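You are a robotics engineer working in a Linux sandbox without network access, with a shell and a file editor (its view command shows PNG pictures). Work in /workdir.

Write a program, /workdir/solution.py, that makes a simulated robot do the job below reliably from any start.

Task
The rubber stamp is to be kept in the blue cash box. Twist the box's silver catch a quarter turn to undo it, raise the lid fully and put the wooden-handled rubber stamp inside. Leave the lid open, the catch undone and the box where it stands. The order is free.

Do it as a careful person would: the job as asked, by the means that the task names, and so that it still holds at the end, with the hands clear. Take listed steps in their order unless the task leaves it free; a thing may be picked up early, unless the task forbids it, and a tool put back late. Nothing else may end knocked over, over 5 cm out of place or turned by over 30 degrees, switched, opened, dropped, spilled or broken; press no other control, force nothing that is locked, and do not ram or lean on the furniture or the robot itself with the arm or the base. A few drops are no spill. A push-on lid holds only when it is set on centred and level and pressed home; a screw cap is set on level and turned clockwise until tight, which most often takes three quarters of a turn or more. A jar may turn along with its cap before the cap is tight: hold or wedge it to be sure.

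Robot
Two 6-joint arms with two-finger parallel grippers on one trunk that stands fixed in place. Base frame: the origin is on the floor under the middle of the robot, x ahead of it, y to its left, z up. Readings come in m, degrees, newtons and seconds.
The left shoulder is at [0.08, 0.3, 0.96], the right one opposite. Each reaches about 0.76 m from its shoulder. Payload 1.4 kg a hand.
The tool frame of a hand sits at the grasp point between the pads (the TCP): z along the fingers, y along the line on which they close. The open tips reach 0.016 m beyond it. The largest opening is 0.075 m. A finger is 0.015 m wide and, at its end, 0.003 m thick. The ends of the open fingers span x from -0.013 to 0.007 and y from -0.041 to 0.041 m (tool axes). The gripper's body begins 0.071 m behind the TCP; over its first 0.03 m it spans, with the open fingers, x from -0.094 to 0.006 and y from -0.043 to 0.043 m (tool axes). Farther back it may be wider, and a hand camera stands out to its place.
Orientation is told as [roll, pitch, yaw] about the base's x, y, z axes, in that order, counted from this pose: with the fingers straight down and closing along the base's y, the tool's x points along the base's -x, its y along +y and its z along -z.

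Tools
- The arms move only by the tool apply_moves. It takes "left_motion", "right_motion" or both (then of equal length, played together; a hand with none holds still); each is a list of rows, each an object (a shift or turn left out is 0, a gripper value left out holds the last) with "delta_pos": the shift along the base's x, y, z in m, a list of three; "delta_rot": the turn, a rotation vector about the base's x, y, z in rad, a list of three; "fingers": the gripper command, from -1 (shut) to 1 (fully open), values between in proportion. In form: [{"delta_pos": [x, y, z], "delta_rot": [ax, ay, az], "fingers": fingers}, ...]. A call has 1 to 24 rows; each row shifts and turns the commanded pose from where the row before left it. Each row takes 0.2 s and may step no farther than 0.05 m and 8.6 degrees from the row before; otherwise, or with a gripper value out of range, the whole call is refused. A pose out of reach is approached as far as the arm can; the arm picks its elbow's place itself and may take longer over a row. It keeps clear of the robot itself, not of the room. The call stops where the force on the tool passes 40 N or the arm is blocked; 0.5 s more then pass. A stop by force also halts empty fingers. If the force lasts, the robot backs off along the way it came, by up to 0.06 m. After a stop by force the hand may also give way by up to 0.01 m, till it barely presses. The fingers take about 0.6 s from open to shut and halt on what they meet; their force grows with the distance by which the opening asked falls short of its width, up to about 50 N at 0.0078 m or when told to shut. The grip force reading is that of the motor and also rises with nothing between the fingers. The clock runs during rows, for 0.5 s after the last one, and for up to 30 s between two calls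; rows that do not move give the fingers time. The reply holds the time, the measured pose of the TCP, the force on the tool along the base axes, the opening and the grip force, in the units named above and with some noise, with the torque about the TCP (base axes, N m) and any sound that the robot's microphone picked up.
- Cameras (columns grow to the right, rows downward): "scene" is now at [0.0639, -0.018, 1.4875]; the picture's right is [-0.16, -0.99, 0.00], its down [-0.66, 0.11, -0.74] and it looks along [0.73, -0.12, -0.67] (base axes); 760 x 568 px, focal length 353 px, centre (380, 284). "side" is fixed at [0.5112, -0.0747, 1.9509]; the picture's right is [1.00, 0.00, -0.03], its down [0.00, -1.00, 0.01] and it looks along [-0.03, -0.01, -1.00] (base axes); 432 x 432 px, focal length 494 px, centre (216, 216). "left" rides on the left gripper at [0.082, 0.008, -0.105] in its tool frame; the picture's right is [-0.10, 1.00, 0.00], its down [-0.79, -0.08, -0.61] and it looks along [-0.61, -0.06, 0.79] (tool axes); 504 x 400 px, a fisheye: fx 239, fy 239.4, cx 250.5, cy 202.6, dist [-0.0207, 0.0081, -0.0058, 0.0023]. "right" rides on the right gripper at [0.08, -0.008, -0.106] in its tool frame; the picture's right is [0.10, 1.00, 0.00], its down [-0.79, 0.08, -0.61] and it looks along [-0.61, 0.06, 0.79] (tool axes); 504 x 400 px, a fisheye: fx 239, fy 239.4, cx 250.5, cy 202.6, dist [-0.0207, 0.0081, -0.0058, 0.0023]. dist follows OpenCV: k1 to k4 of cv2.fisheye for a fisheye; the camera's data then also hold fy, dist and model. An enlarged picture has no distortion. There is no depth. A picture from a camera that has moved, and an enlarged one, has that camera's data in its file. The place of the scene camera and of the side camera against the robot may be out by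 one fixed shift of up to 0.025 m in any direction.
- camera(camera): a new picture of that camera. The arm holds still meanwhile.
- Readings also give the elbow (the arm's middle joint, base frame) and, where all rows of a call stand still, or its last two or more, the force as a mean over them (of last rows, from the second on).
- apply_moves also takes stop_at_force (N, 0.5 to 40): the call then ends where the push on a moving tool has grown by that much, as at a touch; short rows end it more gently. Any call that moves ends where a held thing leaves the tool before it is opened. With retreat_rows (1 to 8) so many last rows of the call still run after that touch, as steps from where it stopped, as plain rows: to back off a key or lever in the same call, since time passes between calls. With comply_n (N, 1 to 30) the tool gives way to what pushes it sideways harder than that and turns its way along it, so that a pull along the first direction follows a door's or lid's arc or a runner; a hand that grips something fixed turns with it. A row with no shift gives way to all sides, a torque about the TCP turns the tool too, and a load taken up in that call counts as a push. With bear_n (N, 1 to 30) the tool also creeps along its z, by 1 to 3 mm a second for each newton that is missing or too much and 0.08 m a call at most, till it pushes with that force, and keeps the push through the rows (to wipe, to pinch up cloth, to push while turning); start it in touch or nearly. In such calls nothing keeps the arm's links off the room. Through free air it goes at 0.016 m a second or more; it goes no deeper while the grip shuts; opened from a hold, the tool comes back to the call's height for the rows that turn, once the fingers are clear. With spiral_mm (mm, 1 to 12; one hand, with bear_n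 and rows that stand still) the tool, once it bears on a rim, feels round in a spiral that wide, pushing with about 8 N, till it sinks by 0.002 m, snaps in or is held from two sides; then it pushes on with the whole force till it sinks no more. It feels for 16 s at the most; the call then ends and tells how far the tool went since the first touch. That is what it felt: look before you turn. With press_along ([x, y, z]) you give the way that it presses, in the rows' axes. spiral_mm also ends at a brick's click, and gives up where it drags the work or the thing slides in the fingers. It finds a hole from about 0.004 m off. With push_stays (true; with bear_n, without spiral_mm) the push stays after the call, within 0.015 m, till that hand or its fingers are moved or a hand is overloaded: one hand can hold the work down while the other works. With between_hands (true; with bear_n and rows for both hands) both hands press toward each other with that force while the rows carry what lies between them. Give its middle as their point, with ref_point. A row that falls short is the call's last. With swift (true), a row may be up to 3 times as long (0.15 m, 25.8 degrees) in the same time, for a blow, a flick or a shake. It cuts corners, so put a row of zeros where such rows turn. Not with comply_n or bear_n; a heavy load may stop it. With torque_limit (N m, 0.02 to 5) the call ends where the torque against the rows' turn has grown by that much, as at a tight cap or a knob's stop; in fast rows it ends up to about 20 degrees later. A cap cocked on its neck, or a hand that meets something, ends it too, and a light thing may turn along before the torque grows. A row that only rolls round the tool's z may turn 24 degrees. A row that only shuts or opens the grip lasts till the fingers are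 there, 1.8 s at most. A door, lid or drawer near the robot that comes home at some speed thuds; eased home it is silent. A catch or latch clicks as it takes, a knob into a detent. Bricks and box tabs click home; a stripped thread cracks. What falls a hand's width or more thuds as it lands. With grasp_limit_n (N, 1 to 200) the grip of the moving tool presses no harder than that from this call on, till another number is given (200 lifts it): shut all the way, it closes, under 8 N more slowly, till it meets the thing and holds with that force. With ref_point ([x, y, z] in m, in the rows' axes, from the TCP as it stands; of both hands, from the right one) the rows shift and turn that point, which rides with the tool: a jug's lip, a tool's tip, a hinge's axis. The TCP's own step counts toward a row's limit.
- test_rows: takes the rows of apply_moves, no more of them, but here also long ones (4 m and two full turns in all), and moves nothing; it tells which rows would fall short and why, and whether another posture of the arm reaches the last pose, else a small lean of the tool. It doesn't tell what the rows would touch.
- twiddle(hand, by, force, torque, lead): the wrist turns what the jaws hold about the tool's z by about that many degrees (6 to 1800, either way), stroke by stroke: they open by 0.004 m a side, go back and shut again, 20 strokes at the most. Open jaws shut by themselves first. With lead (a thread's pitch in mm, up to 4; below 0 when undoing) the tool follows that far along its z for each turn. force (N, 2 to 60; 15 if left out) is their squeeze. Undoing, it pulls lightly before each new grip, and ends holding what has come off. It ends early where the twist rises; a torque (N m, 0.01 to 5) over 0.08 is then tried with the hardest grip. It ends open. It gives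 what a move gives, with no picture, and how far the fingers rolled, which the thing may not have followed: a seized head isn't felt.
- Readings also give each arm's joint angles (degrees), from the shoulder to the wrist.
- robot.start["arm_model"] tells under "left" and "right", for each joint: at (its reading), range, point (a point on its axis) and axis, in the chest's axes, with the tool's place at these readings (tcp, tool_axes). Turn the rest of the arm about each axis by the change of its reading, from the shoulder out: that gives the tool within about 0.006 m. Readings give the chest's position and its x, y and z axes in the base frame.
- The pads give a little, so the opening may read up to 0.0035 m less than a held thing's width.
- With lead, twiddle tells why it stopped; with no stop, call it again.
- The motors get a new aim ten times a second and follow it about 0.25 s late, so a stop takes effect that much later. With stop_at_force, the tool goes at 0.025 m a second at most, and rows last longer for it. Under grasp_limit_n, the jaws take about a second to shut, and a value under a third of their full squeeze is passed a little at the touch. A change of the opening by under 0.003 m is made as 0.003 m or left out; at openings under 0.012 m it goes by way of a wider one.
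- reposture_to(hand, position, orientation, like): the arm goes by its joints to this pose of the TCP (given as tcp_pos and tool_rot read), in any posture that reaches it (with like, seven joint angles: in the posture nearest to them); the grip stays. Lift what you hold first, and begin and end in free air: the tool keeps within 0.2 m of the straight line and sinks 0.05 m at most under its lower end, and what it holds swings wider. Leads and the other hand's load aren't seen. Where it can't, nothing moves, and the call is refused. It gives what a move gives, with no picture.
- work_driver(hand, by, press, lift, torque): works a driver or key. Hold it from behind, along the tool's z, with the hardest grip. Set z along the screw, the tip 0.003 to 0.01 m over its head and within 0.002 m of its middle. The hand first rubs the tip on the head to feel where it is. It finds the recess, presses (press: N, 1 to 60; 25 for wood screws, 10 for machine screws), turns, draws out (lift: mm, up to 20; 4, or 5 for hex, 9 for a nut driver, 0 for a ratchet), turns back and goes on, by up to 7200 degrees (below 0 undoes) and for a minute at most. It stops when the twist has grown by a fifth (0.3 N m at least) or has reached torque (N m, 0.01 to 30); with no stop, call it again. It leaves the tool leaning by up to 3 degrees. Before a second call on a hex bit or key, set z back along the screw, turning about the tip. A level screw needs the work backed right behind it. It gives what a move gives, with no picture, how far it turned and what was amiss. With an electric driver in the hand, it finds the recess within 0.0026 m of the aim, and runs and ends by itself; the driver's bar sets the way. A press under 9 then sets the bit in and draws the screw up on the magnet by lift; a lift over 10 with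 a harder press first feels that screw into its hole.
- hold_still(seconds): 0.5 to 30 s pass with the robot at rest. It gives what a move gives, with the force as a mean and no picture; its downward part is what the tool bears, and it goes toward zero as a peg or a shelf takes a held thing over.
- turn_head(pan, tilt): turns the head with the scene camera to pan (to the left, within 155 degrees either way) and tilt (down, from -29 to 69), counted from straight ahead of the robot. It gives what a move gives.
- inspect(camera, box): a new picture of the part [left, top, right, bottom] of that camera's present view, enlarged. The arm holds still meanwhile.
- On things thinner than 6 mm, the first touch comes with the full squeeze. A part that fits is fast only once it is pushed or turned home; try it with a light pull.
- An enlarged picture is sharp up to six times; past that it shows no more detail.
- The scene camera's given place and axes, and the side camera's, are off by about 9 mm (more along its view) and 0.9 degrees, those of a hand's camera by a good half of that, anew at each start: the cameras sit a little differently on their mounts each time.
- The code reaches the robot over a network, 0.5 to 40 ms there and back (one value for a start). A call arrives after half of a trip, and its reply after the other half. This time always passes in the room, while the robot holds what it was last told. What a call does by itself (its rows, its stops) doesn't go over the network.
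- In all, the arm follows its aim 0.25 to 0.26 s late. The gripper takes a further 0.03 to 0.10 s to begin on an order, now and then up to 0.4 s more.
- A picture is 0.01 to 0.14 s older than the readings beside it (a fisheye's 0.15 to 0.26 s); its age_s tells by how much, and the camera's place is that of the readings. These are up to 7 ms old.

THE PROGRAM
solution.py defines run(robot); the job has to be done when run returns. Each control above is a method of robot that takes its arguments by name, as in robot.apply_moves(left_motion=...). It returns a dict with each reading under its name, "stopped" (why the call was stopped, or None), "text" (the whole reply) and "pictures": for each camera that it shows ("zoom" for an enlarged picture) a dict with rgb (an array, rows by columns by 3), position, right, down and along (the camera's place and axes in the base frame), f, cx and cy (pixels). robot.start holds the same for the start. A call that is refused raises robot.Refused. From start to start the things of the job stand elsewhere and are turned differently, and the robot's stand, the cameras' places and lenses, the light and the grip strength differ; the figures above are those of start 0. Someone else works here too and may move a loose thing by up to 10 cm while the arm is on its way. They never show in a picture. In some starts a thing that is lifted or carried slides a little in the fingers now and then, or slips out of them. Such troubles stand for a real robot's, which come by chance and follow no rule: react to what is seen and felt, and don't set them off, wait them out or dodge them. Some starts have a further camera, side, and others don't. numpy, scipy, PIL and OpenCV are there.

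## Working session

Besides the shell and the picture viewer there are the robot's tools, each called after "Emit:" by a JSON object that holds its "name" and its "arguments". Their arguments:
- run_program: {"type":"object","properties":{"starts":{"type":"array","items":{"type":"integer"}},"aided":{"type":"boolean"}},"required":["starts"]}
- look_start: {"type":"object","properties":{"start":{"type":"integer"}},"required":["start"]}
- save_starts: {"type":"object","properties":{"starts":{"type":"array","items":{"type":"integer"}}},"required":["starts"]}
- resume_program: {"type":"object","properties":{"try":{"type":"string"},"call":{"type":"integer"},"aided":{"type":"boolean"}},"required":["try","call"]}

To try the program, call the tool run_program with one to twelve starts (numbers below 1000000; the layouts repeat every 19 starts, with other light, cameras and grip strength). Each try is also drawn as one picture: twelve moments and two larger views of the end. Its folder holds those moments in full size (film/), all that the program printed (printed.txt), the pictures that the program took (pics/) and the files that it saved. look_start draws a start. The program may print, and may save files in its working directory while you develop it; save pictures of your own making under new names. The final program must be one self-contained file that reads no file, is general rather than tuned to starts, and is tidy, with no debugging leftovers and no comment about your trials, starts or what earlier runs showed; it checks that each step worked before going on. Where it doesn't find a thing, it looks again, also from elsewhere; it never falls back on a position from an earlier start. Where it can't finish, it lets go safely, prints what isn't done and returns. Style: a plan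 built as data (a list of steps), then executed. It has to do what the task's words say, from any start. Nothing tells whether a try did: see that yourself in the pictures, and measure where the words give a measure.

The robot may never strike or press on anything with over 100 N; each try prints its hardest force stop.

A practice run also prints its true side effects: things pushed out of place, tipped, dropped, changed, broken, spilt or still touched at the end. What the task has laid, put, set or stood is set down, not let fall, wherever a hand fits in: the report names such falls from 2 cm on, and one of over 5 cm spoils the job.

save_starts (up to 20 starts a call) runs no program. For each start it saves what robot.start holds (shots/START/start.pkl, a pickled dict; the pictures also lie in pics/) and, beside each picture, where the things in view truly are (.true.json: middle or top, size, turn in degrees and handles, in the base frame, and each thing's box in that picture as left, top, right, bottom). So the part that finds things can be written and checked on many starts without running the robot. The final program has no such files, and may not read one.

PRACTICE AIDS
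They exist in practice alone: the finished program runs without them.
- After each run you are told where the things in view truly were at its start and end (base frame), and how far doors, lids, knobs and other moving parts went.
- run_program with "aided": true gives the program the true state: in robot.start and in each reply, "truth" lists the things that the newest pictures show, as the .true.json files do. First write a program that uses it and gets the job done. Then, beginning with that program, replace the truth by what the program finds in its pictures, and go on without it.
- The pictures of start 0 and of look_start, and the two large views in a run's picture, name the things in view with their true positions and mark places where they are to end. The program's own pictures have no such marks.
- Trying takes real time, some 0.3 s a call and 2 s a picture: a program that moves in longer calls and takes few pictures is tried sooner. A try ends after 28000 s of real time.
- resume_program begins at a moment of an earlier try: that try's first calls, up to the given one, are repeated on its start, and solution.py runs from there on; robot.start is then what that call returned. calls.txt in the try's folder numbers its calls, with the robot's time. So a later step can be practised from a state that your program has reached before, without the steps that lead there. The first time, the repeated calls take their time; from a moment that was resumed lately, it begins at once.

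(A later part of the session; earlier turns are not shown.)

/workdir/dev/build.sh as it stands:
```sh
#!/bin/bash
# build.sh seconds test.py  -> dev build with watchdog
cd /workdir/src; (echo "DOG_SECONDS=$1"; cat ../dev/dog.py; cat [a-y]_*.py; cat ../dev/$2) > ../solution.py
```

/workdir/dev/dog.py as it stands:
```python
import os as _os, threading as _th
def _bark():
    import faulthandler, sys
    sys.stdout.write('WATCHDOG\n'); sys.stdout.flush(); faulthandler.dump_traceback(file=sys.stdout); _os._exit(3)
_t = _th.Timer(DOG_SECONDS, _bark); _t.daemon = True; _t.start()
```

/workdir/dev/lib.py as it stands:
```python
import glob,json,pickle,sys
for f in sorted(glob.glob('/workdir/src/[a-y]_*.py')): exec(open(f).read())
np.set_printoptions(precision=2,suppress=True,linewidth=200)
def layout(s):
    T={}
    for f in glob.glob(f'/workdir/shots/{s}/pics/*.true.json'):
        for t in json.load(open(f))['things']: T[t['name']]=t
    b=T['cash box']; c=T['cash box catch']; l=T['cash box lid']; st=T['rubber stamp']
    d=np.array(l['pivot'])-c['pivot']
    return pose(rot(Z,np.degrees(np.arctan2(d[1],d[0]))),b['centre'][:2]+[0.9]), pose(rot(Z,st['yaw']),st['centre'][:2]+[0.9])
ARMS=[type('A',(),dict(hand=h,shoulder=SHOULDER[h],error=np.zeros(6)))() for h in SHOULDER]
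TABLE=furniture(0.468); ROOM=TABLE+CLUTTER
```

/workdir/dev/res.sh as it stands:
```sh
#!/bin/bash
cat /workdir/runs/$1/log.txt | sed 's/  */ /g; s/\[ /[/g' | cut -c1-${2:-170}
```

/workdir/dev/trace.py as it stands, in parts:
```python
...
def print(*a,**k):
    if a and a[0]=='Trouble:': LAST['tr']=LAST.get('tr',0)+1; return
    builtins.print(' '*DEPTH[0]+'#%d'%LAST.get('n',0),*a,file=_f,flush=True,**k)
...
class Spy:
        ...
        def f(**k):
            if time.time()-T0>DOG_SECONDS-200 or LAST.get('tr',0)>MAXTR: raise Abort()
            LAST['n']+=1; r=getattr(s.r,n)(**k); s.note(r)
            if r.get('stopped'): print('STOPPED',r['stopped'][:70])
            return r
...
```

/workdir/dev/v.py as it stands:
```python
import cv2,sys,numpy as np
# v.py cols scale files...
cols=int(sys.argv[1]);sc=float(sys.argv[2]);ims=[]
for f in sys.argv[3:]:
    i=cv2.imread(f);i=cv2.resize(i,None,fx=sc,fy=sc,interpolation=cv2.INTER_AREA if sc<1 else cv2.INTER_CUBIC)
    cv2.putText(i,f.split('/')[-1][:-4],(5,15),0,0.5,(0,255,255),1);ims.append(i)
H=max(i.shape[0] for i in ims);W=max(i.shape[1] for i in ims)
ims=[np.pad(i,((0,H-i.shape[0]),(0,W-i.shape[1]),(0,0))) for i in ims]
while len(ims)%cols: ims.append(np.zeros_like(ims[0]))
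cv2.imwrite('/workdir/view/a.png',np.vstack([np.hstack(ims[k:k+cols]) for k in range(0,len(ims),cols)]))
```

Emit:
{"name": "run_program", "arguments": {"starts": [82,83,81,79], "aided": true}}

```text
start 82: the program ran to its end; ended at 1508 s after 954 calls; force stops 0; side effects: stamp was dropped, not set down; rubber stamp was let fall 10 cm into its place; picture: runs/034_start82/film.png
truly, at the start (base frame, m): cash box catch middle [0.495, 0.079, 0.937], turned to 0.0 degrees (shut 0.0, open 90.0); cash box lid middle [0.587, 0.087, 0.976], turned to -0.0 degrees (shut 0.0, open 105.0); rubber stamp middle [0.584, -0.161, 0.939], turned 138.0 degrees; cash box middle [0.591, 0.09, 0.927], turned 8.0 degrees; stock card middle [0.57, 0.34, 0.9], turned -90.0 degrees; top side drawer unit drawer middle [0.712, 0.15, 0.773], slid to 0.0 (shut 0.0, open 0.475); ink pad middle [0.76, 0.25, 0.908], turned 0.0 degrees; coin middle [0.78, -0.24, 0.901], turned 60.0 degrees; coin middle [0.78, -0.2, 0.901], turned 30.0 degrees; coin middle [0.78, -0.16, 0.901], turned 0.0 degrees; microfibre cloth middle [0.701, -0.579, 0.903], its own corners [[0.531, -0.745, 0.903], [0.855, -0.747, 0.904], [0.863, -0.424, 0.903], [0.54, -0.422, 0.905]], 100% lying open; second side drawer unit drawer middle [0.712, 0.15, 0.619], slid to 0.0 (shut 0.0, open 0.475); side cupboard door middle [0.515, -0.452, 0.485], turned to 0.0 degrees (shut 0.0, open 108.0)
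truly, at the end (base frame, m): cash box catch middle [0.497, 0.081, 0.927], turned to 90.0 degrees (shut 0.0, open 90.0); cash box lid middle [0.723, 0.105, 1.038], turned to 105.0 degrees (shut 0.0, open 105.0); rubber stamp middle [0.74, -0.115, 0.916], turned -88.0 degrees; cash box middle [0.594, 0.088, 0.927], turned 9.0 degrees; stock card middle [0.57, 0.34, 0.9], turned -90.0 degrees; microfibre cloth middle [0.701, -0.579, 0.903], its own corners [[0.531, -0.745, 0.903], [0.855, -0.747, 0.904], [0.863, -0.424, 0.903], [0.54, -0.422, 0.905]], 100% lying open
truly, parts that move: cash box catch turns from 0 (shut) to 90 (open) degrees: 0 at the start, 0 to 90 on the way, 90 at the end; cash box lid turns from 0 (shut) to 105 (open) degrees: -0 at the start, -0 to 105 on the way, 105 at the end; top side drawer unit drawer slides from 0 (shut) to 475 (open) mm: 0 at the start, 0 to 0 on the way, 0 at the end; second side drawer unit drawer slides from 0 (shut) to 475 (open) mm: 0 at the start, 0 to 0 on the way, 0 at the end; side cupboard door turns from 0 (shut) to 108 (open) degrees: 0 at the start, 0 to 0 on the way, 0 at the end; stapler arm turns from 0 (shut) to 9 (open) degrees: -0 at the start, -0 to -0 on the way, -0 at the end; spray bottle trigger turns from 0 (shut) to 20 (open) degrees: -0 at the start, -0 to -0 on the way, -0 at the end

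start 83: the program ran to its end; ended at 1642 s after 1001 calls; force stops 0; side effects: stamp was dropped, not set down; rubber stamp was let fall 9 cm into its place; picture: runs/034_start83/film.png
truly, at the start (base frame, m): cash box catch middle [0.521, -0.063, 0.937], turned to 0.0 degrees (shut 0.0, open 90.0); cash box lid middle [0.609, -0.034, 0.976], turned to -0.0 degrees (shut 0.0, open 105.0); rubber stamp middle [0.676, -0.27, 0.939], turned 120.0 degrees; cash box middle [0.612, -0.03, 0.927], turned 21.0 degrees; stock card middle [0.57, 0.34, 0.9], turned -90.0 degrees; top side drawer unit drawer middle [0.712, 0.15, 0.773], slid to 0.0 (shut 0.0, open 0.475); ink pad middle [0.76, 0.25, 0.908], turned 0.0 degrees; coin middle [0.78, -0.24, 0.901], turned 60.0 degrees; coin middle [0.78, -0.2, 0.901], turned 30.0 degrees; coin middle [0.78, -0.16, 0.901], turned 0.0 degrees; microfibre cloth middle [0.701, -0.579, 0.903], its own corners [[0.531, -0.745, 0.903], [0.855, -0.747, 0.904], [0.863, -0.424, 0.903], [0.54, -0.422, 0.905]], 100% lying open; side cupboard door middle [0.515, -0.452, 0.485], turned to 0.0 degrees (shut 0.0, open 108.0); second side drawer unit drawer middle [0.712, 0.15, 0.619], slid to 0.0 (shut 0.0, open 0.475)
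truly, at the end (base frame, m): cash box catch middle [0.521, -0.057, 0.927], turned to 90.0 degrees (shut 0.0, open 90.0); cash box lid middle [0.736, 0.015, 1.038], turned to 105.0 degrees (shut 0.0, open 105.0); rubber stamp middle [0.596, -0.109, 0.92], turned 165.0 degrees; cash box middle [0.613, -0.029, 0.927], turned 21.0 degrees; stock card middle [0.57, 0.34, 0.9], turned -90.0 degrees; microfibre cloth middle [0.701, -0.579, 0.903], its own corners [[0.531, -0.745, 0.903], [0.855, -0.747, 0.904], [0.863, -0.424, 0.903], [0.54, -0.422, 0.905]], 100% lying open
truly, parts that move: cash box catch turns from 0 (shut) to 90 (open) degrees: 0 at the start, 0 to 90 on the way, 90 at the end; cash box lid turns from 0 (shut) to 105 (open) degrees: -0 at the start, -0 to 105 on the way, 105 at the end; top side drawer unit drawer slides from 0 (shut) to 475 (open) mm: 0 at the start, 0 to 0 on the way, 0 at the end; side cupboard door turns from 0 (shut) to 108 (open) degrees: 0 at the start, 0 to 0 on the way, 0 at the end; second side drawer unit drawer slides from 0 (shut) to 475 (open) mm: 0 at the start, 0 to 0 on the way, 0 at the end; stapler arm turns from 0 (shut) to 9 (open) degrees: -0 at the start, -0 to -0 on the way, -0 at the end; spray bottle trigger turns from 0 (shut) to 20 (open) degrees: -0 at the start, -0 to -0 on the way, -0 at the end

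start 81: the program ran to its end; ended at 892 s after 578 calls; force stops 0; side effects: none; picture: runs/034_start81/film.png
truly, at the start (base frame, m): cash box catch middle [0.45, -0.017, 0.937], turned to 0.0 degrees (shut 0.0, open 90.0); cash box lid middle [0.541, -0.034, 0.976], turned to -0.0 degrees (shut 0.0, open 105.0); rubber stamp middle [0.734, -0.177, 0.939], turned -96.0 degrees; cash box middle [0.545, -0.032, 0.927], turned -8.0 degrees; stock card middle [0.57, 0.34, 0.9], turned -90.0 degrees; top side drawer unit drawer middle [0.712, 0.15, 0.773], slid to 0.0 (shut 0.0, open 0.475); ink pad middle [0.76, 0.25, 0.908], turned 0.0 degrees; coin middle [0.78, -0.24, 0.901], turned 60.0 degrees; coin middle [0.78, -0.2, 0.901], turned 30.0 degrees; coin middle [0.78, -0.16, 0.901], turned 0.0 degrees; microfibre cloth middle [0.701, -0.579, 0.903], its own corners [[0.531, -0.745, 0.903], [0.855, -0.747, 0.904], [0.863, -0.424, 0.903], [0.54, -0.422, 0.905]], 100% lying open; second side drawer unit drawer middle [0.712, 0.15, 0.619], slid to 0.0 (shut 0.0, open 0.475); side cupboard door middle [0.515, -0.452, 0.485], turned to 0.0 degrees (shut 0.0, open 108.0)
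truly, at the end (base frame, m): cash box catch middle [0.451, -0.013, 0.927], turned to 90.0 degrees (shut 0.0, open 90.0); cash box lid middle [0.675, -0.051, 1.038], turned to 105.0 degrees (shut 0.0, open 105.0); rubber stamp middle [0.674, -0.13, 0.916], turned -101.0 degrees; cash box middle [0.546, -0.032, 0.927], turned -7.0 degrees; stock card middle [0.57, 0.34, 0.9], turned -90.0 degrees; microfibre cloth middle [0.701, -0.579, 0.903], its own corners [[0.531, -0.745, 0.903], [0.855, -0.747, 0.904], [0.863, -0.424, 0.903], [0.54, -0.422, 0.905]], 100% lying open
truly, parts that move: cash box catch turns from 0 (shut) to 90 (open) degrees: 0 at the start, 0 to 90 on the way, 90 at the end; cash box lid turns from 0 (shut) to 105 (open) degrees: -0 at the start, -0 to 105 on the way, 105 at the end; top side drawer unit drawer slides from 0 (shut) to 475 (open) mm: 0 at the start, 0 to 0 on the way, 0 at the end; second side drawer unit drawer slides from 0 (shut) to 475 (open) mm: 0 at the start, 0 to 0 on the way, 0 at the end; side cupboard door turns from 0 (shut) to 108 (open) degrees: 0 at the start, 0 to 0 on the way, 0 at the end; stapler arm turns from 0 (shut) to 9 (open) degrees: -0 at the start, -0 to -0 on the way, -0 at the end

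start 79: the program ran to its end; ended at 1514 s after 986 calls; force stops 0; side effects: stamp was dropped, not set down; rubber stamp was let fall 22 cm into its place; picture: runs/034_start79/film.png
truly, at the start (base frame, m): cash box catch middle [0.563, -0.026, 0.937], turned to 0.0 degrees (shut 0.0, open 90.0); cash box lid middle [0.623, -0.096, 0.976], turned to -0.0 degrees (shut 0.0, open 105.0); rubber stamp middle [0.829, -0.23, 0.939], turned 143.0 degrees; cash box middle [0.628, -0.097, 0.927], turned -46.0 degrees; stock card middle [0.57, 0.24, 0.9], turned -90.0 degrees; coin middle [0.78, -0.3, 0.901], turned 30.0 degrees; coin middle [0.78, -0.34, 0.901], turned 60.0 degrees; coin middle [0.78, -0.26, 0.901], turned 0.0 degrees; ink pad middle [0.76, 0.15, 0.908], turned 0.0 degrees; top side drawer unit drawer middle [0.712, 0.05, 0.773], slid to 0.0 (shut 0.0, open 0.475)
truly, at the end (base frame, m): cash box catch middle [0.567, -0.027, 0.927], turned to 90.0 degrees (shut 0.0, open 90.0); cash box lid middle [0.721, -0.193, 1.038], turned to 105.0 degrees (shut 0.0, open 105.0); rubber stamp middle [0.532, -0.354, 0.916], turned -92.0 degrees; cash box middle [0.63, -0.1, 0.927], turned -45.0 degrees; stock card middle [0.57, 0.24, 0.9], turned -90.0 degrees
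truly, parts that move: cash box catch turns from 0 (shut) to 90 (open) degrees: 0 at the start, 0 to 90 on the way, 90 at the end; cash box lid turns from 0 (shut) to 105 (open) degrees: -0 at the start, -0 to 105 on the way, 105 at the end; top side drawer unit drawer slides from 0 (shut) to 475 (open) mm: 0 at the start, 0 to 0 on the way, 0 at the end; stapler arm turns from 0 (shut) to 9 (open) degrees: -0 at the start, -0 to -0 on the way, -0 at the end; second side drawer unit drawer slides from 0 (shut) to 475 (open) mm: 0 at the start, 0 to 0 on the way, 0 at the end
```

```bash
cd /workdir; for r in runs/034_start{82,83}; do echo == $r; ./dev/res.sh $(basename $r) 125 | grep -A400 "FAULT slip" | grep -vE "see_box . True|press|lead|spot_box" | head -42; done
```

```text
== runs/034_start82
 #108 FAULT slip [0.6 -0.0 1.0]
#108 put_stamp_inside ! the held thing left the tool
 #113 refit_stamp 0.25 [757.9 -153.5 914.0] up -0.3 
 #117 refit_stamp 0.22 [453.7 -523.2 914.0] up -0.3 
 #118 refit_stamp 0.30 [756.7 -159.1 914.0] up -0.3 
 #122 refit_stamp 0.14 [712.8 -163.5 963.0] up 1.0 
 #127 refit_stamp 0.21 [752.1 -148.2 914.0] up -0.3 
 #131 refit_stamp 0.25 [758.1 -153.4 914.0] up -0.3 
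 #140 refit_stamp 0.20 [445.7 159.5 914.9] up -0.0 
 #145 refit_stamp 0.20 [659.1 -62.3 963.0] up 1.0 
 #155 refit_stamp 0.16 [533.7 -62.8 963.0] up 1.0 
 #163 refit_stamp 0.27 [781.7 -158.4 914.0] up -0.3 
 #167 refit_stamp 0.27 [781.8 -158.7 914.0] up -0.3 
 #177 refit_stamp 0.19 [761.2 39.1 914.0] up -0.3 
 #185 refit_stamp 0.18 [806.3 -225.0 914.9] up -0.0 
 #195 refit_stamp 0.18 [765.6 -149.5 914.9] up -0.0 
 #199 refit_stamp 0.19 [779.9 -107.4 914.0] up -0.3 
 #208 find_stamp ! the stamp is not to be seen
 #212 refit_stamp 0.23 [755.9 -153.3 914.0] up -0.3 
 #213 refit_stamp 0.19 [415.9 -245.2 963.0] up 1.0 
 #217 refit_stamp 0.26 [755.9 -158.8 914.0] up -0.3 
 #218 refit_stamp 0.21 [455.8 -524.9 914.0] up -0.3 
 #219 refit_stamp 0.22 [935.7 -370.9 914.0] up -0.3 
 #223 refit_stamp 0.14 [465.2 448.1 914.9] up -0.0 
 #224 refit_stamp 0.16 [452.5 247.3 914.0] up -0.3 
 #228 refit_stamp 0.32 [455.1 -564.9 914.0] up -0.3 
 #229 refit_stamp 0.19 [415.6 -254.8 963.0] up 1.0 
 #230 refit_stamp 0.24 [756.2 -153.5 914.0] up -0.3 
 #234 refit_stamp 0.23 [441.6 -552.2 914.0] up -0.3 
 #243 refit_stamp 0.19 [476.5 270.4 963.0] up 1.0 
 #248 refit_stamp 0.16 [645.6 -63.4 963.0] up 1.0 
 #262 refit_stamp 0.22 [793.2 -107.3 914.9] up -0.0 
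 #266 refit_stamp 0.22 [791.9 -107.4 914.9] up -0.0 
 #276 refit_stamp 0.14 [777.8 -14.9 914.9] up -0.0 
 #280 refit_stamp 0.10 [838.9 13.5 914.9] up -0.0 
 #294 refit_stamp 0.15 [659.4 -58.5 963.0] up 1.0 
 #303 find_stamp ! the stamp is not to be seen
 #307 refit_stamp 0.23 [752.2 -152.1 914.0] up -0.3 
 #308 refit_stamp 0.20 [445.1 -542.9 914.0] up -0.3 
 #312 refit_stamp 0.21 [458.3 -520.5 914.0] up -0.3 
 #319 refit_stamp 0.28 [444.3 -532.6 963.0] up 1.0 
 #320 refit_stamp 0.21 [753.0 -152.7 914.0] up -0.3 
== runs/034_start83
 #119 FAULT slip [0.6 -0.1 1.0]
#119 put_stamp_inside ! the held thing left the tool
 #124 refit_stamp 0.30 [742.2 157.8 914.0] up -0.3 
 #128 refit_stamp 0.10 [854.6 134.9 914.9] up -0.0 
 #133 refit_stamp 0.22 [412.6 -249.3 963.0] up 1.0 
 #134 refit_stamp 0.24 [736.4 161.1 914.0] up -0.3 
 #135 refit_stamp 0.18 [461.0 -541.0 914.0] up -0.3 
 #139 refit_stamp 0.40 [772.1 157.0 963.0] up 1.0 
 #140 refit_stamp 0.24 [901.5 -173.8 963.0] up 1.0 
 #144 refit_stamp 0.09 [768.2 147.2 914.9] up -0.0 
 #149 refit_stamp 0.36 [764.7 163.4 914.0] up -0.3 
 #153 refit_stamp 0.13 [781.3 154.5 914.0] up -0.3 
 #162 refit_stamp 0.19 [721.0 -177.7 914.9] up -0.0 
 #172 refit_stamp 0.21 [427.9 -102.0 914.9] up -0.0 
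 #181 refit_stamp 0.15 [809.5 -17.5 914.9] up -0.0 
 #200 refit_stamp 0.20 [720.3 -214.3 914.9] up -0.0 
 #214 refit_stamp 0.13 [564.7 -309.6 963.0] up 1.0 
 #214 find_stamp ! the stamp is not to be seen
 #218 refit_stamp 0.34 [766.0 162.4 914.0] up -0.3 
 #219 refit_stamp 0.18 [420.1 -246.8 963.0] up 1.0 
 #223 refit_stamp 0.13 [770.2 156.8 914.9] up -0.0 
 #228 refit_stamp 0.25 [737.0 160.0 914.0] up -0.3 
 #229 refit_stamp 0.20 [415.4 -251.7 963.0] up 1.0 
 #230 refit_stamp 0.21 [416.2 -252.7 963.0] up 1.0 
 #234 refit_stamp 0.38 [773.1 155.5 963.0] up 1.0 
 #238 refit_stamp 0.09 [816.5 154.5 914.9] up -0.0 
 #243 refit_stamp 0.34 [766.2 162.4 914.0] up -0.3 
 #244 refit_stamp 0.19 [418.7 -246.1 963.0] up 1.0 
 #248 refit_stamp 0.11 [782.3 153.9 914.0] up -0.3 
 #257 refit_stamp 0.17 [831.5 -270.0 963.0] up 1.0 
 #271 refit_stamp 0.19 [806.8 -223.2 914.9] up -0.0 
 #275 refit_stamp 0.19 [799.3 -222.9 914.9] up -0.0 
 #289 refit_stamp 0.14 [727.0 -217.9 963.0] up 1.0 
 #309 refit_stamp 0.23 [652.0 -174.4 966.0] up 1.0 
 #309 find_stamp ! the stamp is not to be seen
 #313 refit_stamp 0.28 [737.2 154.5 914.0] up -0.3 
 #314 refit_stamp 0.18 [418.8 -247.8 963.0] up 1.0 
 #315 refit_stamp 0.13 [457.7 -577.0 914.0] up -0.3 
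 #319 refit_stamp 0.19 [419.4 -255.1 963.0] up 1.0 
 #320 refit_stamp 0.20 [417.5 -255.3 963.0] up 1.0 
 #321 refit_stamp 0.24 [726.7 153.4 914.0] up -0.3 
 #325 refit_stamp 0.39 [774.9 154.5 963.0] up 1.0 
```

```bash
cd /workdir; for r in runs/034_start{81,79}; do echo == $r; ./dev/res.sh $(basename $r) 125 | grep -A400 -E "FAULT (slip|late)" | grep -vE "see_box . True|press|lead|spot_box" | head -60; done
```

```text
== runs/034_start81
 #46 FAULT slip [0.7 -0.2 1.0]
 #46 relay_stamp ! the held thing left the tool
 #51 refit_stamp 0.20 [401.0 -169.7 963.0] up 1.0 
 #55 refit_stamp 0.56 [631.7 -222.0 914.9] up -0.0 
 #56 refit_stamp 0.20 [412.6 -248.7 963.0] up 1.0 
 #60 refit_stamp 0.38 [626.5 -222.4 914.9] up -0.0 
 #65 refit_stamp 0.43 [630.6 -227.1 914.9] up -0.0 
 #66 refit_stamp 0.42 [632.7 -225.4 914.9] up -0.0 
 #67 refit_stamp 0.41 [630.3 -224.0 914.9] up -0.0 
 #71 refit_stamp 0.37 [624.8 -219.1 914.9] up -0.0 
 #76 refit_stamp 0.21 [413.4 -176.2 963.0] up 1.0 
 #84 refit_stamp 0.38 [623.7 -221.5 914.9] up -0.0 
 #88 refit_stamp 0.21 [433.8 -210.1 914.0] up -0.3 
 #98 refit_stamp 0.31 [429.9 -230.1 914.9] up -0.0 
 #103 refit_stamp 0.08 [477.4 124.8 914.0] up -0.3 
 #118 refit_stamp 0.23 [668.3 -242.8 914.9] up -0.0 
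 #126 refit_stamp 0.37 [625.1 -222.7 914.9] up -0.0 
 #136 refit_stamp 0.35 [624.5 -219.5 914.0] up -0.3 
 #145 refit_stamp 0.11 [633.6 164.5 963.0] up 1.0 
 #149 find_stamp ! the stamp is not to be seen
 #153 refit_stamp 0.52 [630.2 -223.4 914.9] up -0.0 
 #154 refit_stamp 0.16 [446.4 74.0 914.9] up -0.0 
 #158 refit_stamp 0.39 [625.5 -219.5 914.9] up -0.0 
 #163 refit_stamp 0.53 [631.3 -222.1 914.9] up -0.0 
 #164 refit_stamp 0.19 [412.6 -248.4 963.0] up 1.0 
 #168 refit_stamp 0.36 [625.8 -218.9 914.9] up -0.0 
 #173 refit_stamp 0.44 [625.5 -224.5 914.9] up -0.0 
 #174 refit_stamp 0.44 [625.2 -224.7 914.9] up -0.0 
 #178 refit_stamp 0.40 [625.7 -219.0 914.9] up -0.0 
 #183 refit_stamp 0.51 [630.1 -223.5 914.9] up -0.0 
 #184 refit_stamp 0.16 [446.0 74.1 914.9] up -0.0 
 #185 refit_stamp 0.17 [416.3 -242.7 963.0] up 1.0 
 #189 refit_stamp 0.38 [625.0 -219.4 914.9] up -0.0 
 #197 refit_stamp 0.38 [624.2 -223.7 914.9] up -0.0 
 #201 refit_stamp 0.25 [431.6 -209.9 914.0] up -0.3 
 #210 refit_stamp 0.13 [559.3 116.3 963.0] up 1.0 
 #215 refit_stamp 0.34 [422.7 -225.3 914.9] up -0.0 
 #229 refit_stamp 0.33 [625.1 -219.0 914.9] up -0.0 
 #237 refit_stamp 0.38 [625.9 -221.8 914.9] up -0.0 
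 #247 refit_stamp 0.35 [625.4 -220.0 914.9] up -0.0 
 #256 find_stamp ! the stamp is not to be seen
 #260 refit_stamp 0.21 [413.8 -176.6 963.0] up 1.0 
 #261 refit_stamp 0.18 [416.3 -242.5 963.0] up 1.0 
 #265 refit_stamp 0.54 [631.3 -221.9 914.9] up -0.0 
 #266 refit_stamp 0.23 [448.3 -195.8 914.9] up -0.0 
 #267 refit_stamp 0.23 [458.9 -561.1 914.0] up -0.3 
 #271 refit_stamp 0.39 [625.7 -219.6 914.9] up -0.0 
 #276 refit_stamp 0.44 [625.0 -224.5 914.9] up -0.0 
 #277 refit_stamp 0.43 [625.1 -224.4 914.9] up -0.0 
 #281 refit_stamp 0.38 [625.7 -219.0 914.9] up -0.0 
 #286 refit_stamp 0.52 [629.7 -223.3 914.9] up -0.0 
 #287 refit_stamp 0.19 [446.2 -202.7 914.9] up -0.0 
 #291 refit_stamp 0.39 [625.0 -221.6 914.9] up -0.0 
 #299 refit_stamp 0.15 [539.7 -193.8 963.0] up 1.0 
 #303 refit_stamp 0.18 [716.8 -194.0 914.0] up -0.3 
 #323 refit_stamp 0.40 [629.6 -218.3 914.9] up -0.0 
 #331 refit_stamp 0.40 [625.9 -222.4 914.9] up -0.0 
 #341 refit_stamp 0.38 [626.0 -219.3 914.9] up -0.0 
 #350 refit_stamp 0.13 [639.6 176.8 963.0] up 1.0 
 #354 find_stamp ! the stamp is not to be seen
== runs/034_start79
 #36 FAULT late (-0.05, -0.04)
 #38 creep off [0.3 0.5 3.7] q3 69
 #41 grip 0.0
 #41 pick_stamp ! the fingers have missed the stamp
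 #46 refit_stamp 0.67 [829.9 -232.5 963.0] up 1.0 
 #46 find_stamp [829.9 -232.5 963.0] up 1.0 
 #46 make_room the stamp 3.8 right 60 
 #51 see_stamp 0.82 [834.0 -229.7 963.0] [0.829, -0.23, 0.939] 
 #54 creep off [0.7 -1.5 2.9] q3 54
 #56 see_stamp 0.83 [833.4 -229.5 963.0] [0.829, -0.23, 0.939] 
 #58 creep off [-2.9 -0.0 -0.9] q3 25
 #59 grip 34.5
 #62 check_grip 0.58 knob [-1.2 -3.9 10.1] up 0.99 op 32.0 
 #62 pick_stamp right score 3.8 lean [10.3 -52.6] op 32.0 T[c0 l-0 box [0.628, -0.097] -46 st [0.797, -0.245, 0.947] t17] 31s
 #65 creep off [-0.1 0.2 -3.4] q3 92
 #67 check_grip 0.70 knob [-0.6 0.5 12.2] up 0.96 op 31.8 
 #76 see_stamp 0.59 [709.0 -359.7 963.0] [0.709, -0.355, 0.939] 
 #76 relay_stamp T[c0 l-0 box [0.628, -0.097] -46 st [0.709, -0.355, 0.939] t0] 68s
#76 clear_the_way T[c0 l-0 box [0.628, -0.097] -46 st [0.709, -0.355, 0.939] t0] 81s
 #76 make_room the catch 12.4 left 0 
 #82 see_catch -2.5 T[c0 l-0 box [0.628, -0.097] -46 st [0.709, -0.355, 0.939] t0] 8s
 #110 see_catch 90.0 T[c90 l-0 box [0.628, -0.097] -46 st [0.709, -0.355, 0.939] t0] 
#110 undo_catch T[c90 l-0 box [0.628, -0.097] -46 st [0.709, -0.355, 0.939] t0] 64s
 #110 make_room the lid 8.9 right 27 
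 #129 grip 9.0
 #135 follow_lid T[c90 l99 box [0.63, -0.1] -44 st [0.709, -0.355, 0.939] t0] 35s
#139 raise_lid T[c90 l105 box [0.63, -0.1] -45 st [0.709, -0.355, 0.939] t0] 84s
 #147 see_stamp 0.74 [712.6 -358.7 963.0] [0.709, -0.355, 0.939] 
 #150 creep off [-0.3 -1.4 4.6] q3 42
 #152 see_stamp 0.64 [715.3 -355.3 963.0] [0.709, -0.355, 0.939] 
 #156 grip 29.0
 #159 check_grip 0.62 knob [-14.2 1.6 1.0] up 0.96 op 29.0 
 #159 pick_stamp right score 13.8 lean [40.2 0.9] op 29.0 T[c90 l105 box [0.63, -0.1] -45 st [0.68, -0.351, 0.985] t0] 28s
 #161 TEXT heard: thud
 #162 grip 0.0
 #162 FAULT slip [0.6 -0.3 1.1]
#162 put_stamp_inside ! the held thing left the tool
 #167 refit_stamp 0.46 [510.9 -354.0 914.9] up -0.0 
 #168 refit_stamp 0.46 [511.1 -353.9 914.9] up -0.0 
 #169 refit_stamp 0.46 [511.1 -353.9 914.9] up -0.0 
 #173 refit_stamp 0.40 [508.1 -353.6 914.9] up -0.0 
 #178 refit_stamp 0.47 [508.6 -350.2 914.9] up -0.0 
 #182 refit_stamp 0.36 [559.2 -338.9 914.0] up -0.3 
 #187 refit_stamp 0.37 [515.9 -358.5 914.9] up -0.0 
 #188 refit_stamp 0.38 [515.6 -355.5 914.9] up -0.0 
 #189 refit_stamp 0.39 [515.3 -355.7 914.9] up -0.0 
 #193 refit_stamp 0.36 [506.6 -354.2 914.9] up -0.0 
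 #198 refit_stamp 0.48 [511.5 -354.1 914.9] up -0.0 
 #199 refit_stamp 0.50 [511.4 -354.0 914.9] up -0.0 
 #203 refit_stamp 0.39 [505.2 -353.9 914.9] up -0.0 
 #217 refit_stamp 0.30 [550.1 -341.0 914.0] up -0.3 
 #235 refit_stamp 0.21 [568.1 -375.9 914.0] up -0.3 
 #239 refit_stamp 0.37 [508.6 -354.1 914.9] up -0.0 
 #249 refit_stamp 0.36 [507.4 -353.4 914.9] up -0.0 
 #253 refit_stamp 0.34 [508.5 -357.1 914.9] up -0.0 
 #266 refit_stamp 0.15 [699.2 39.3 963.0] up 1.0 
 #266 find_stamp ! the stamp is not to be seen
 #270 refit_stamp 0.50 [512.6 -351.6 914.9] up -0.0 
 #271 refit_stamp 0.50 [512.6 -351.7 914.9] up -0.0 
 #272 refit_stamp 0.50 [512.6 -351.6 914.9] up -0.0 
```

```bash
cd /workdir; cat dev/pc.py; cat dev/rp.py; ls runs/034_start81/pics | sed -n 20,50p | tr '\n' ' '; sed -n 50,62p runs/034_start81/calls.txt | cut -c1-120
```

```text
import os,sys,subprocess
# pc.py run cols scale call...   -> montage of the pictures taken at these calls
run='/workdir/runs/'+sys.argv[1]
calls=[l.split() for l in open(run+'/calls.txt')]
pics=sorted((f for f in os.listdir(run+'/pics') if f.endswith('png') and not f.startswith('000')),key=lambda f:int(f.split('_')[0]))
pc=dict(zip([int(c[0]) for c in calls if c[-1] in('camera','inspect')],pics))
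fs=[run+'/pics/'+pc[max(k for k in pc if k<=int(n))] for n in sys.argv[4:]]
print([f.split('/')[-1] for f in fs]); subprocess.run(['python3','/workdir/dev/v.py',sys.argv[2],sys.argv[3]]+fs)
from lib import *
import os
def load(run,name):
    d=json.load(open(f'/workdir/runs/{run}/pics/{name}.json')); d['rgb']=cv2.imread(f'/workdir/runs/{run}/pics/{name}.png')[...,::-1]
    return d
def overlay(im,view,M,lid,col):
    E=box_edges(M,lid); p,t,f,o=placed_edges(M,E); k=(f.min(0)<0)&(p[:,2]>0.01)
    for q,out in zip(view.project(p[k]),f.max(0)[k]>-.02): cv2.circle(im,tuple(np.clip(q,-999,999).round().astype(int).tolist()),1 if out else 0,col,-1)
class Fake:
    def __init__(s,run,n): s.run=run; s.start=dict(pickle.load(open(f'/workdir/shots/{n%19}/start.pkl','rb'))); s.pic=None
    def camera(s,camera): return {'pictures':{camera:s.pic}}
    def inspect(s,camera,box): return {'pictures':{'zoom':s.pic}}
def setup(run,n):
    r=Fake(run,n); job=Job(r)
    for a,f in zip(job.arms,sorted(glob.glob(f'/workdir/runs/{run}/pics/*zoom.png'))):
        a.lens=View(load(run,'000_'+a.hand)); r.pic=load(run,os.path.basename(f)[:-4]); a.calibrate(); assert a.calibrated
    return r,job
def show(r,arm,name,opening):
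    r.pic=load(r.run,name); T=View(r.pic).pose@arm.given_eye; arm.q=ik(arm.nominal,T); arm.opening=opening
021_left.png 026_right.json 026_right.png 028_zoom.json 028_zoom.png 029_zoom.json 029_zoom.png 030_zoom.json 030_zoom.png 032_zoom.json 032_zoom.png 038_right.json 038_right.png 044_right.json 044_right.png 051_right.json 051_right.png 059_zoom.json 059_zoom.png 060_zoom.json 060_zoom.png 062_zoom.json 062_zoom.png 064_scene.json 064_scene.png 065_zoom.json 065_zoom.png 066_zoom.json 066_zoom.png 067_zoom.json 067_zoom.png 50 70.4 s inspect
51 72.9 s inspect
52 74.6 s turn_head
53 74.6 s camera
54 74.7 s inspect
55 77.0 s inspect
56 77.4 s inspect
57 78.8 s apply_moves
58 82.0 s apply_moves
59 83.1 s hold_still
60 83.1 s inspect
61 86.2 s apply_moves
62 87.8 s turn_head
```

```bash
cd /workdir; cat dev/v.py; for a in "034_start81 1 1 55 60" "034_start82 1 1 113 163" "034_start79 1 1 167 173" "034_start83 1 1 123"; do python3 dev/pc.py $a; done; python3 dev/v.py 3 0.55 runs/034_start81/pics/065_zoom.png $(python3 - <<'E'
import os
def pic(run,n):
    run='/workdir/runs/'+run
    calls=[l.split() for l in open(run+'/calls.txt')]
    pics=sorted((f for f in os.listdir(run+'/pics') if f.endswith('png') and not f.startswith('000')),key=lambda f:int(f.split('_')[0]))
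    pc=dict(zip([int(c[0]) for c in calls if c[-1] in('camera','inspect')],pics))
    return run+'/pics/'+pc[max(k for k in pc if k<=n)]
print(pic('034_start81',60),pic('034_start82',113),pic('034_start82',163),pic('034_start79',173),pic('034_start83',123))
E
)
```

```text
import cv2,sys,numpy as np
# v.py cols scale files...
cols=int(sys.argv[1]);sc=float(sys.argv[2]);ims=[]
for f in sys.argv[3:]:
    i=cv2.imread(f);i=cv2.resize(i,None,fx=sc,fy=sc,interpolation=cv2.INTER_AREA if sc<1 else cv2.INTER_CUBIC)
    cv2.putText(i,f.split('/')[-1][:-4],(5,15),0,0.5,(0,255,255),1);ims.append(i)
H=max(i.shape[0] for i in ims);W=max(i.shape[1] for i in ims)
ims=[np.pad(i,((0,H-i.shape[0]),(0,W-i.shape[1]),(0,0))) for i in ims]
while len(ims)%cols: ims.append(np.zeros_like(ims[0]))
cv2.imwrite('/workdir/view/a.png',np.vstack([np.hstack(ims[k:k+cols]) for k in range(0,len(ims),cols)]))
['066_zoom.png', '072_zoom.png']
['134_zoom.png', '189_zoom.png']
['196_zoom.png', '203_zoom.png']
['147_zoom.png']
```

View /workdir/view/a.png

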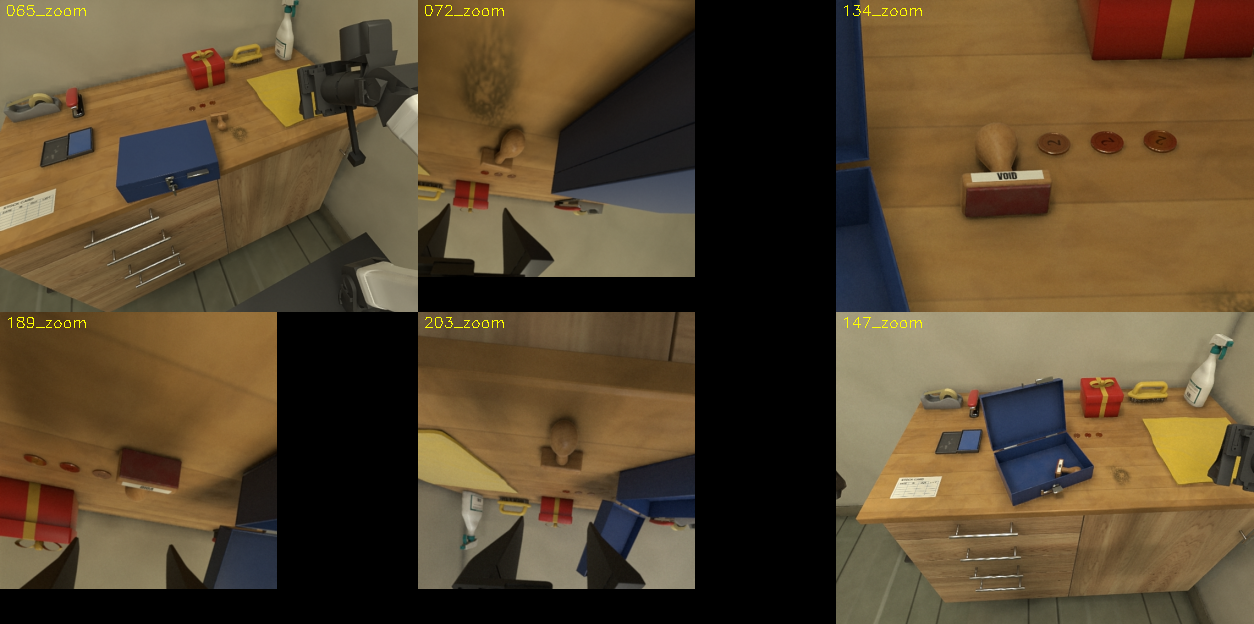

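```bash
cd /workdir/dev; ./build.sh 1500 trace.py; grep -c FAULT ../solution.py
```

```text
0
```

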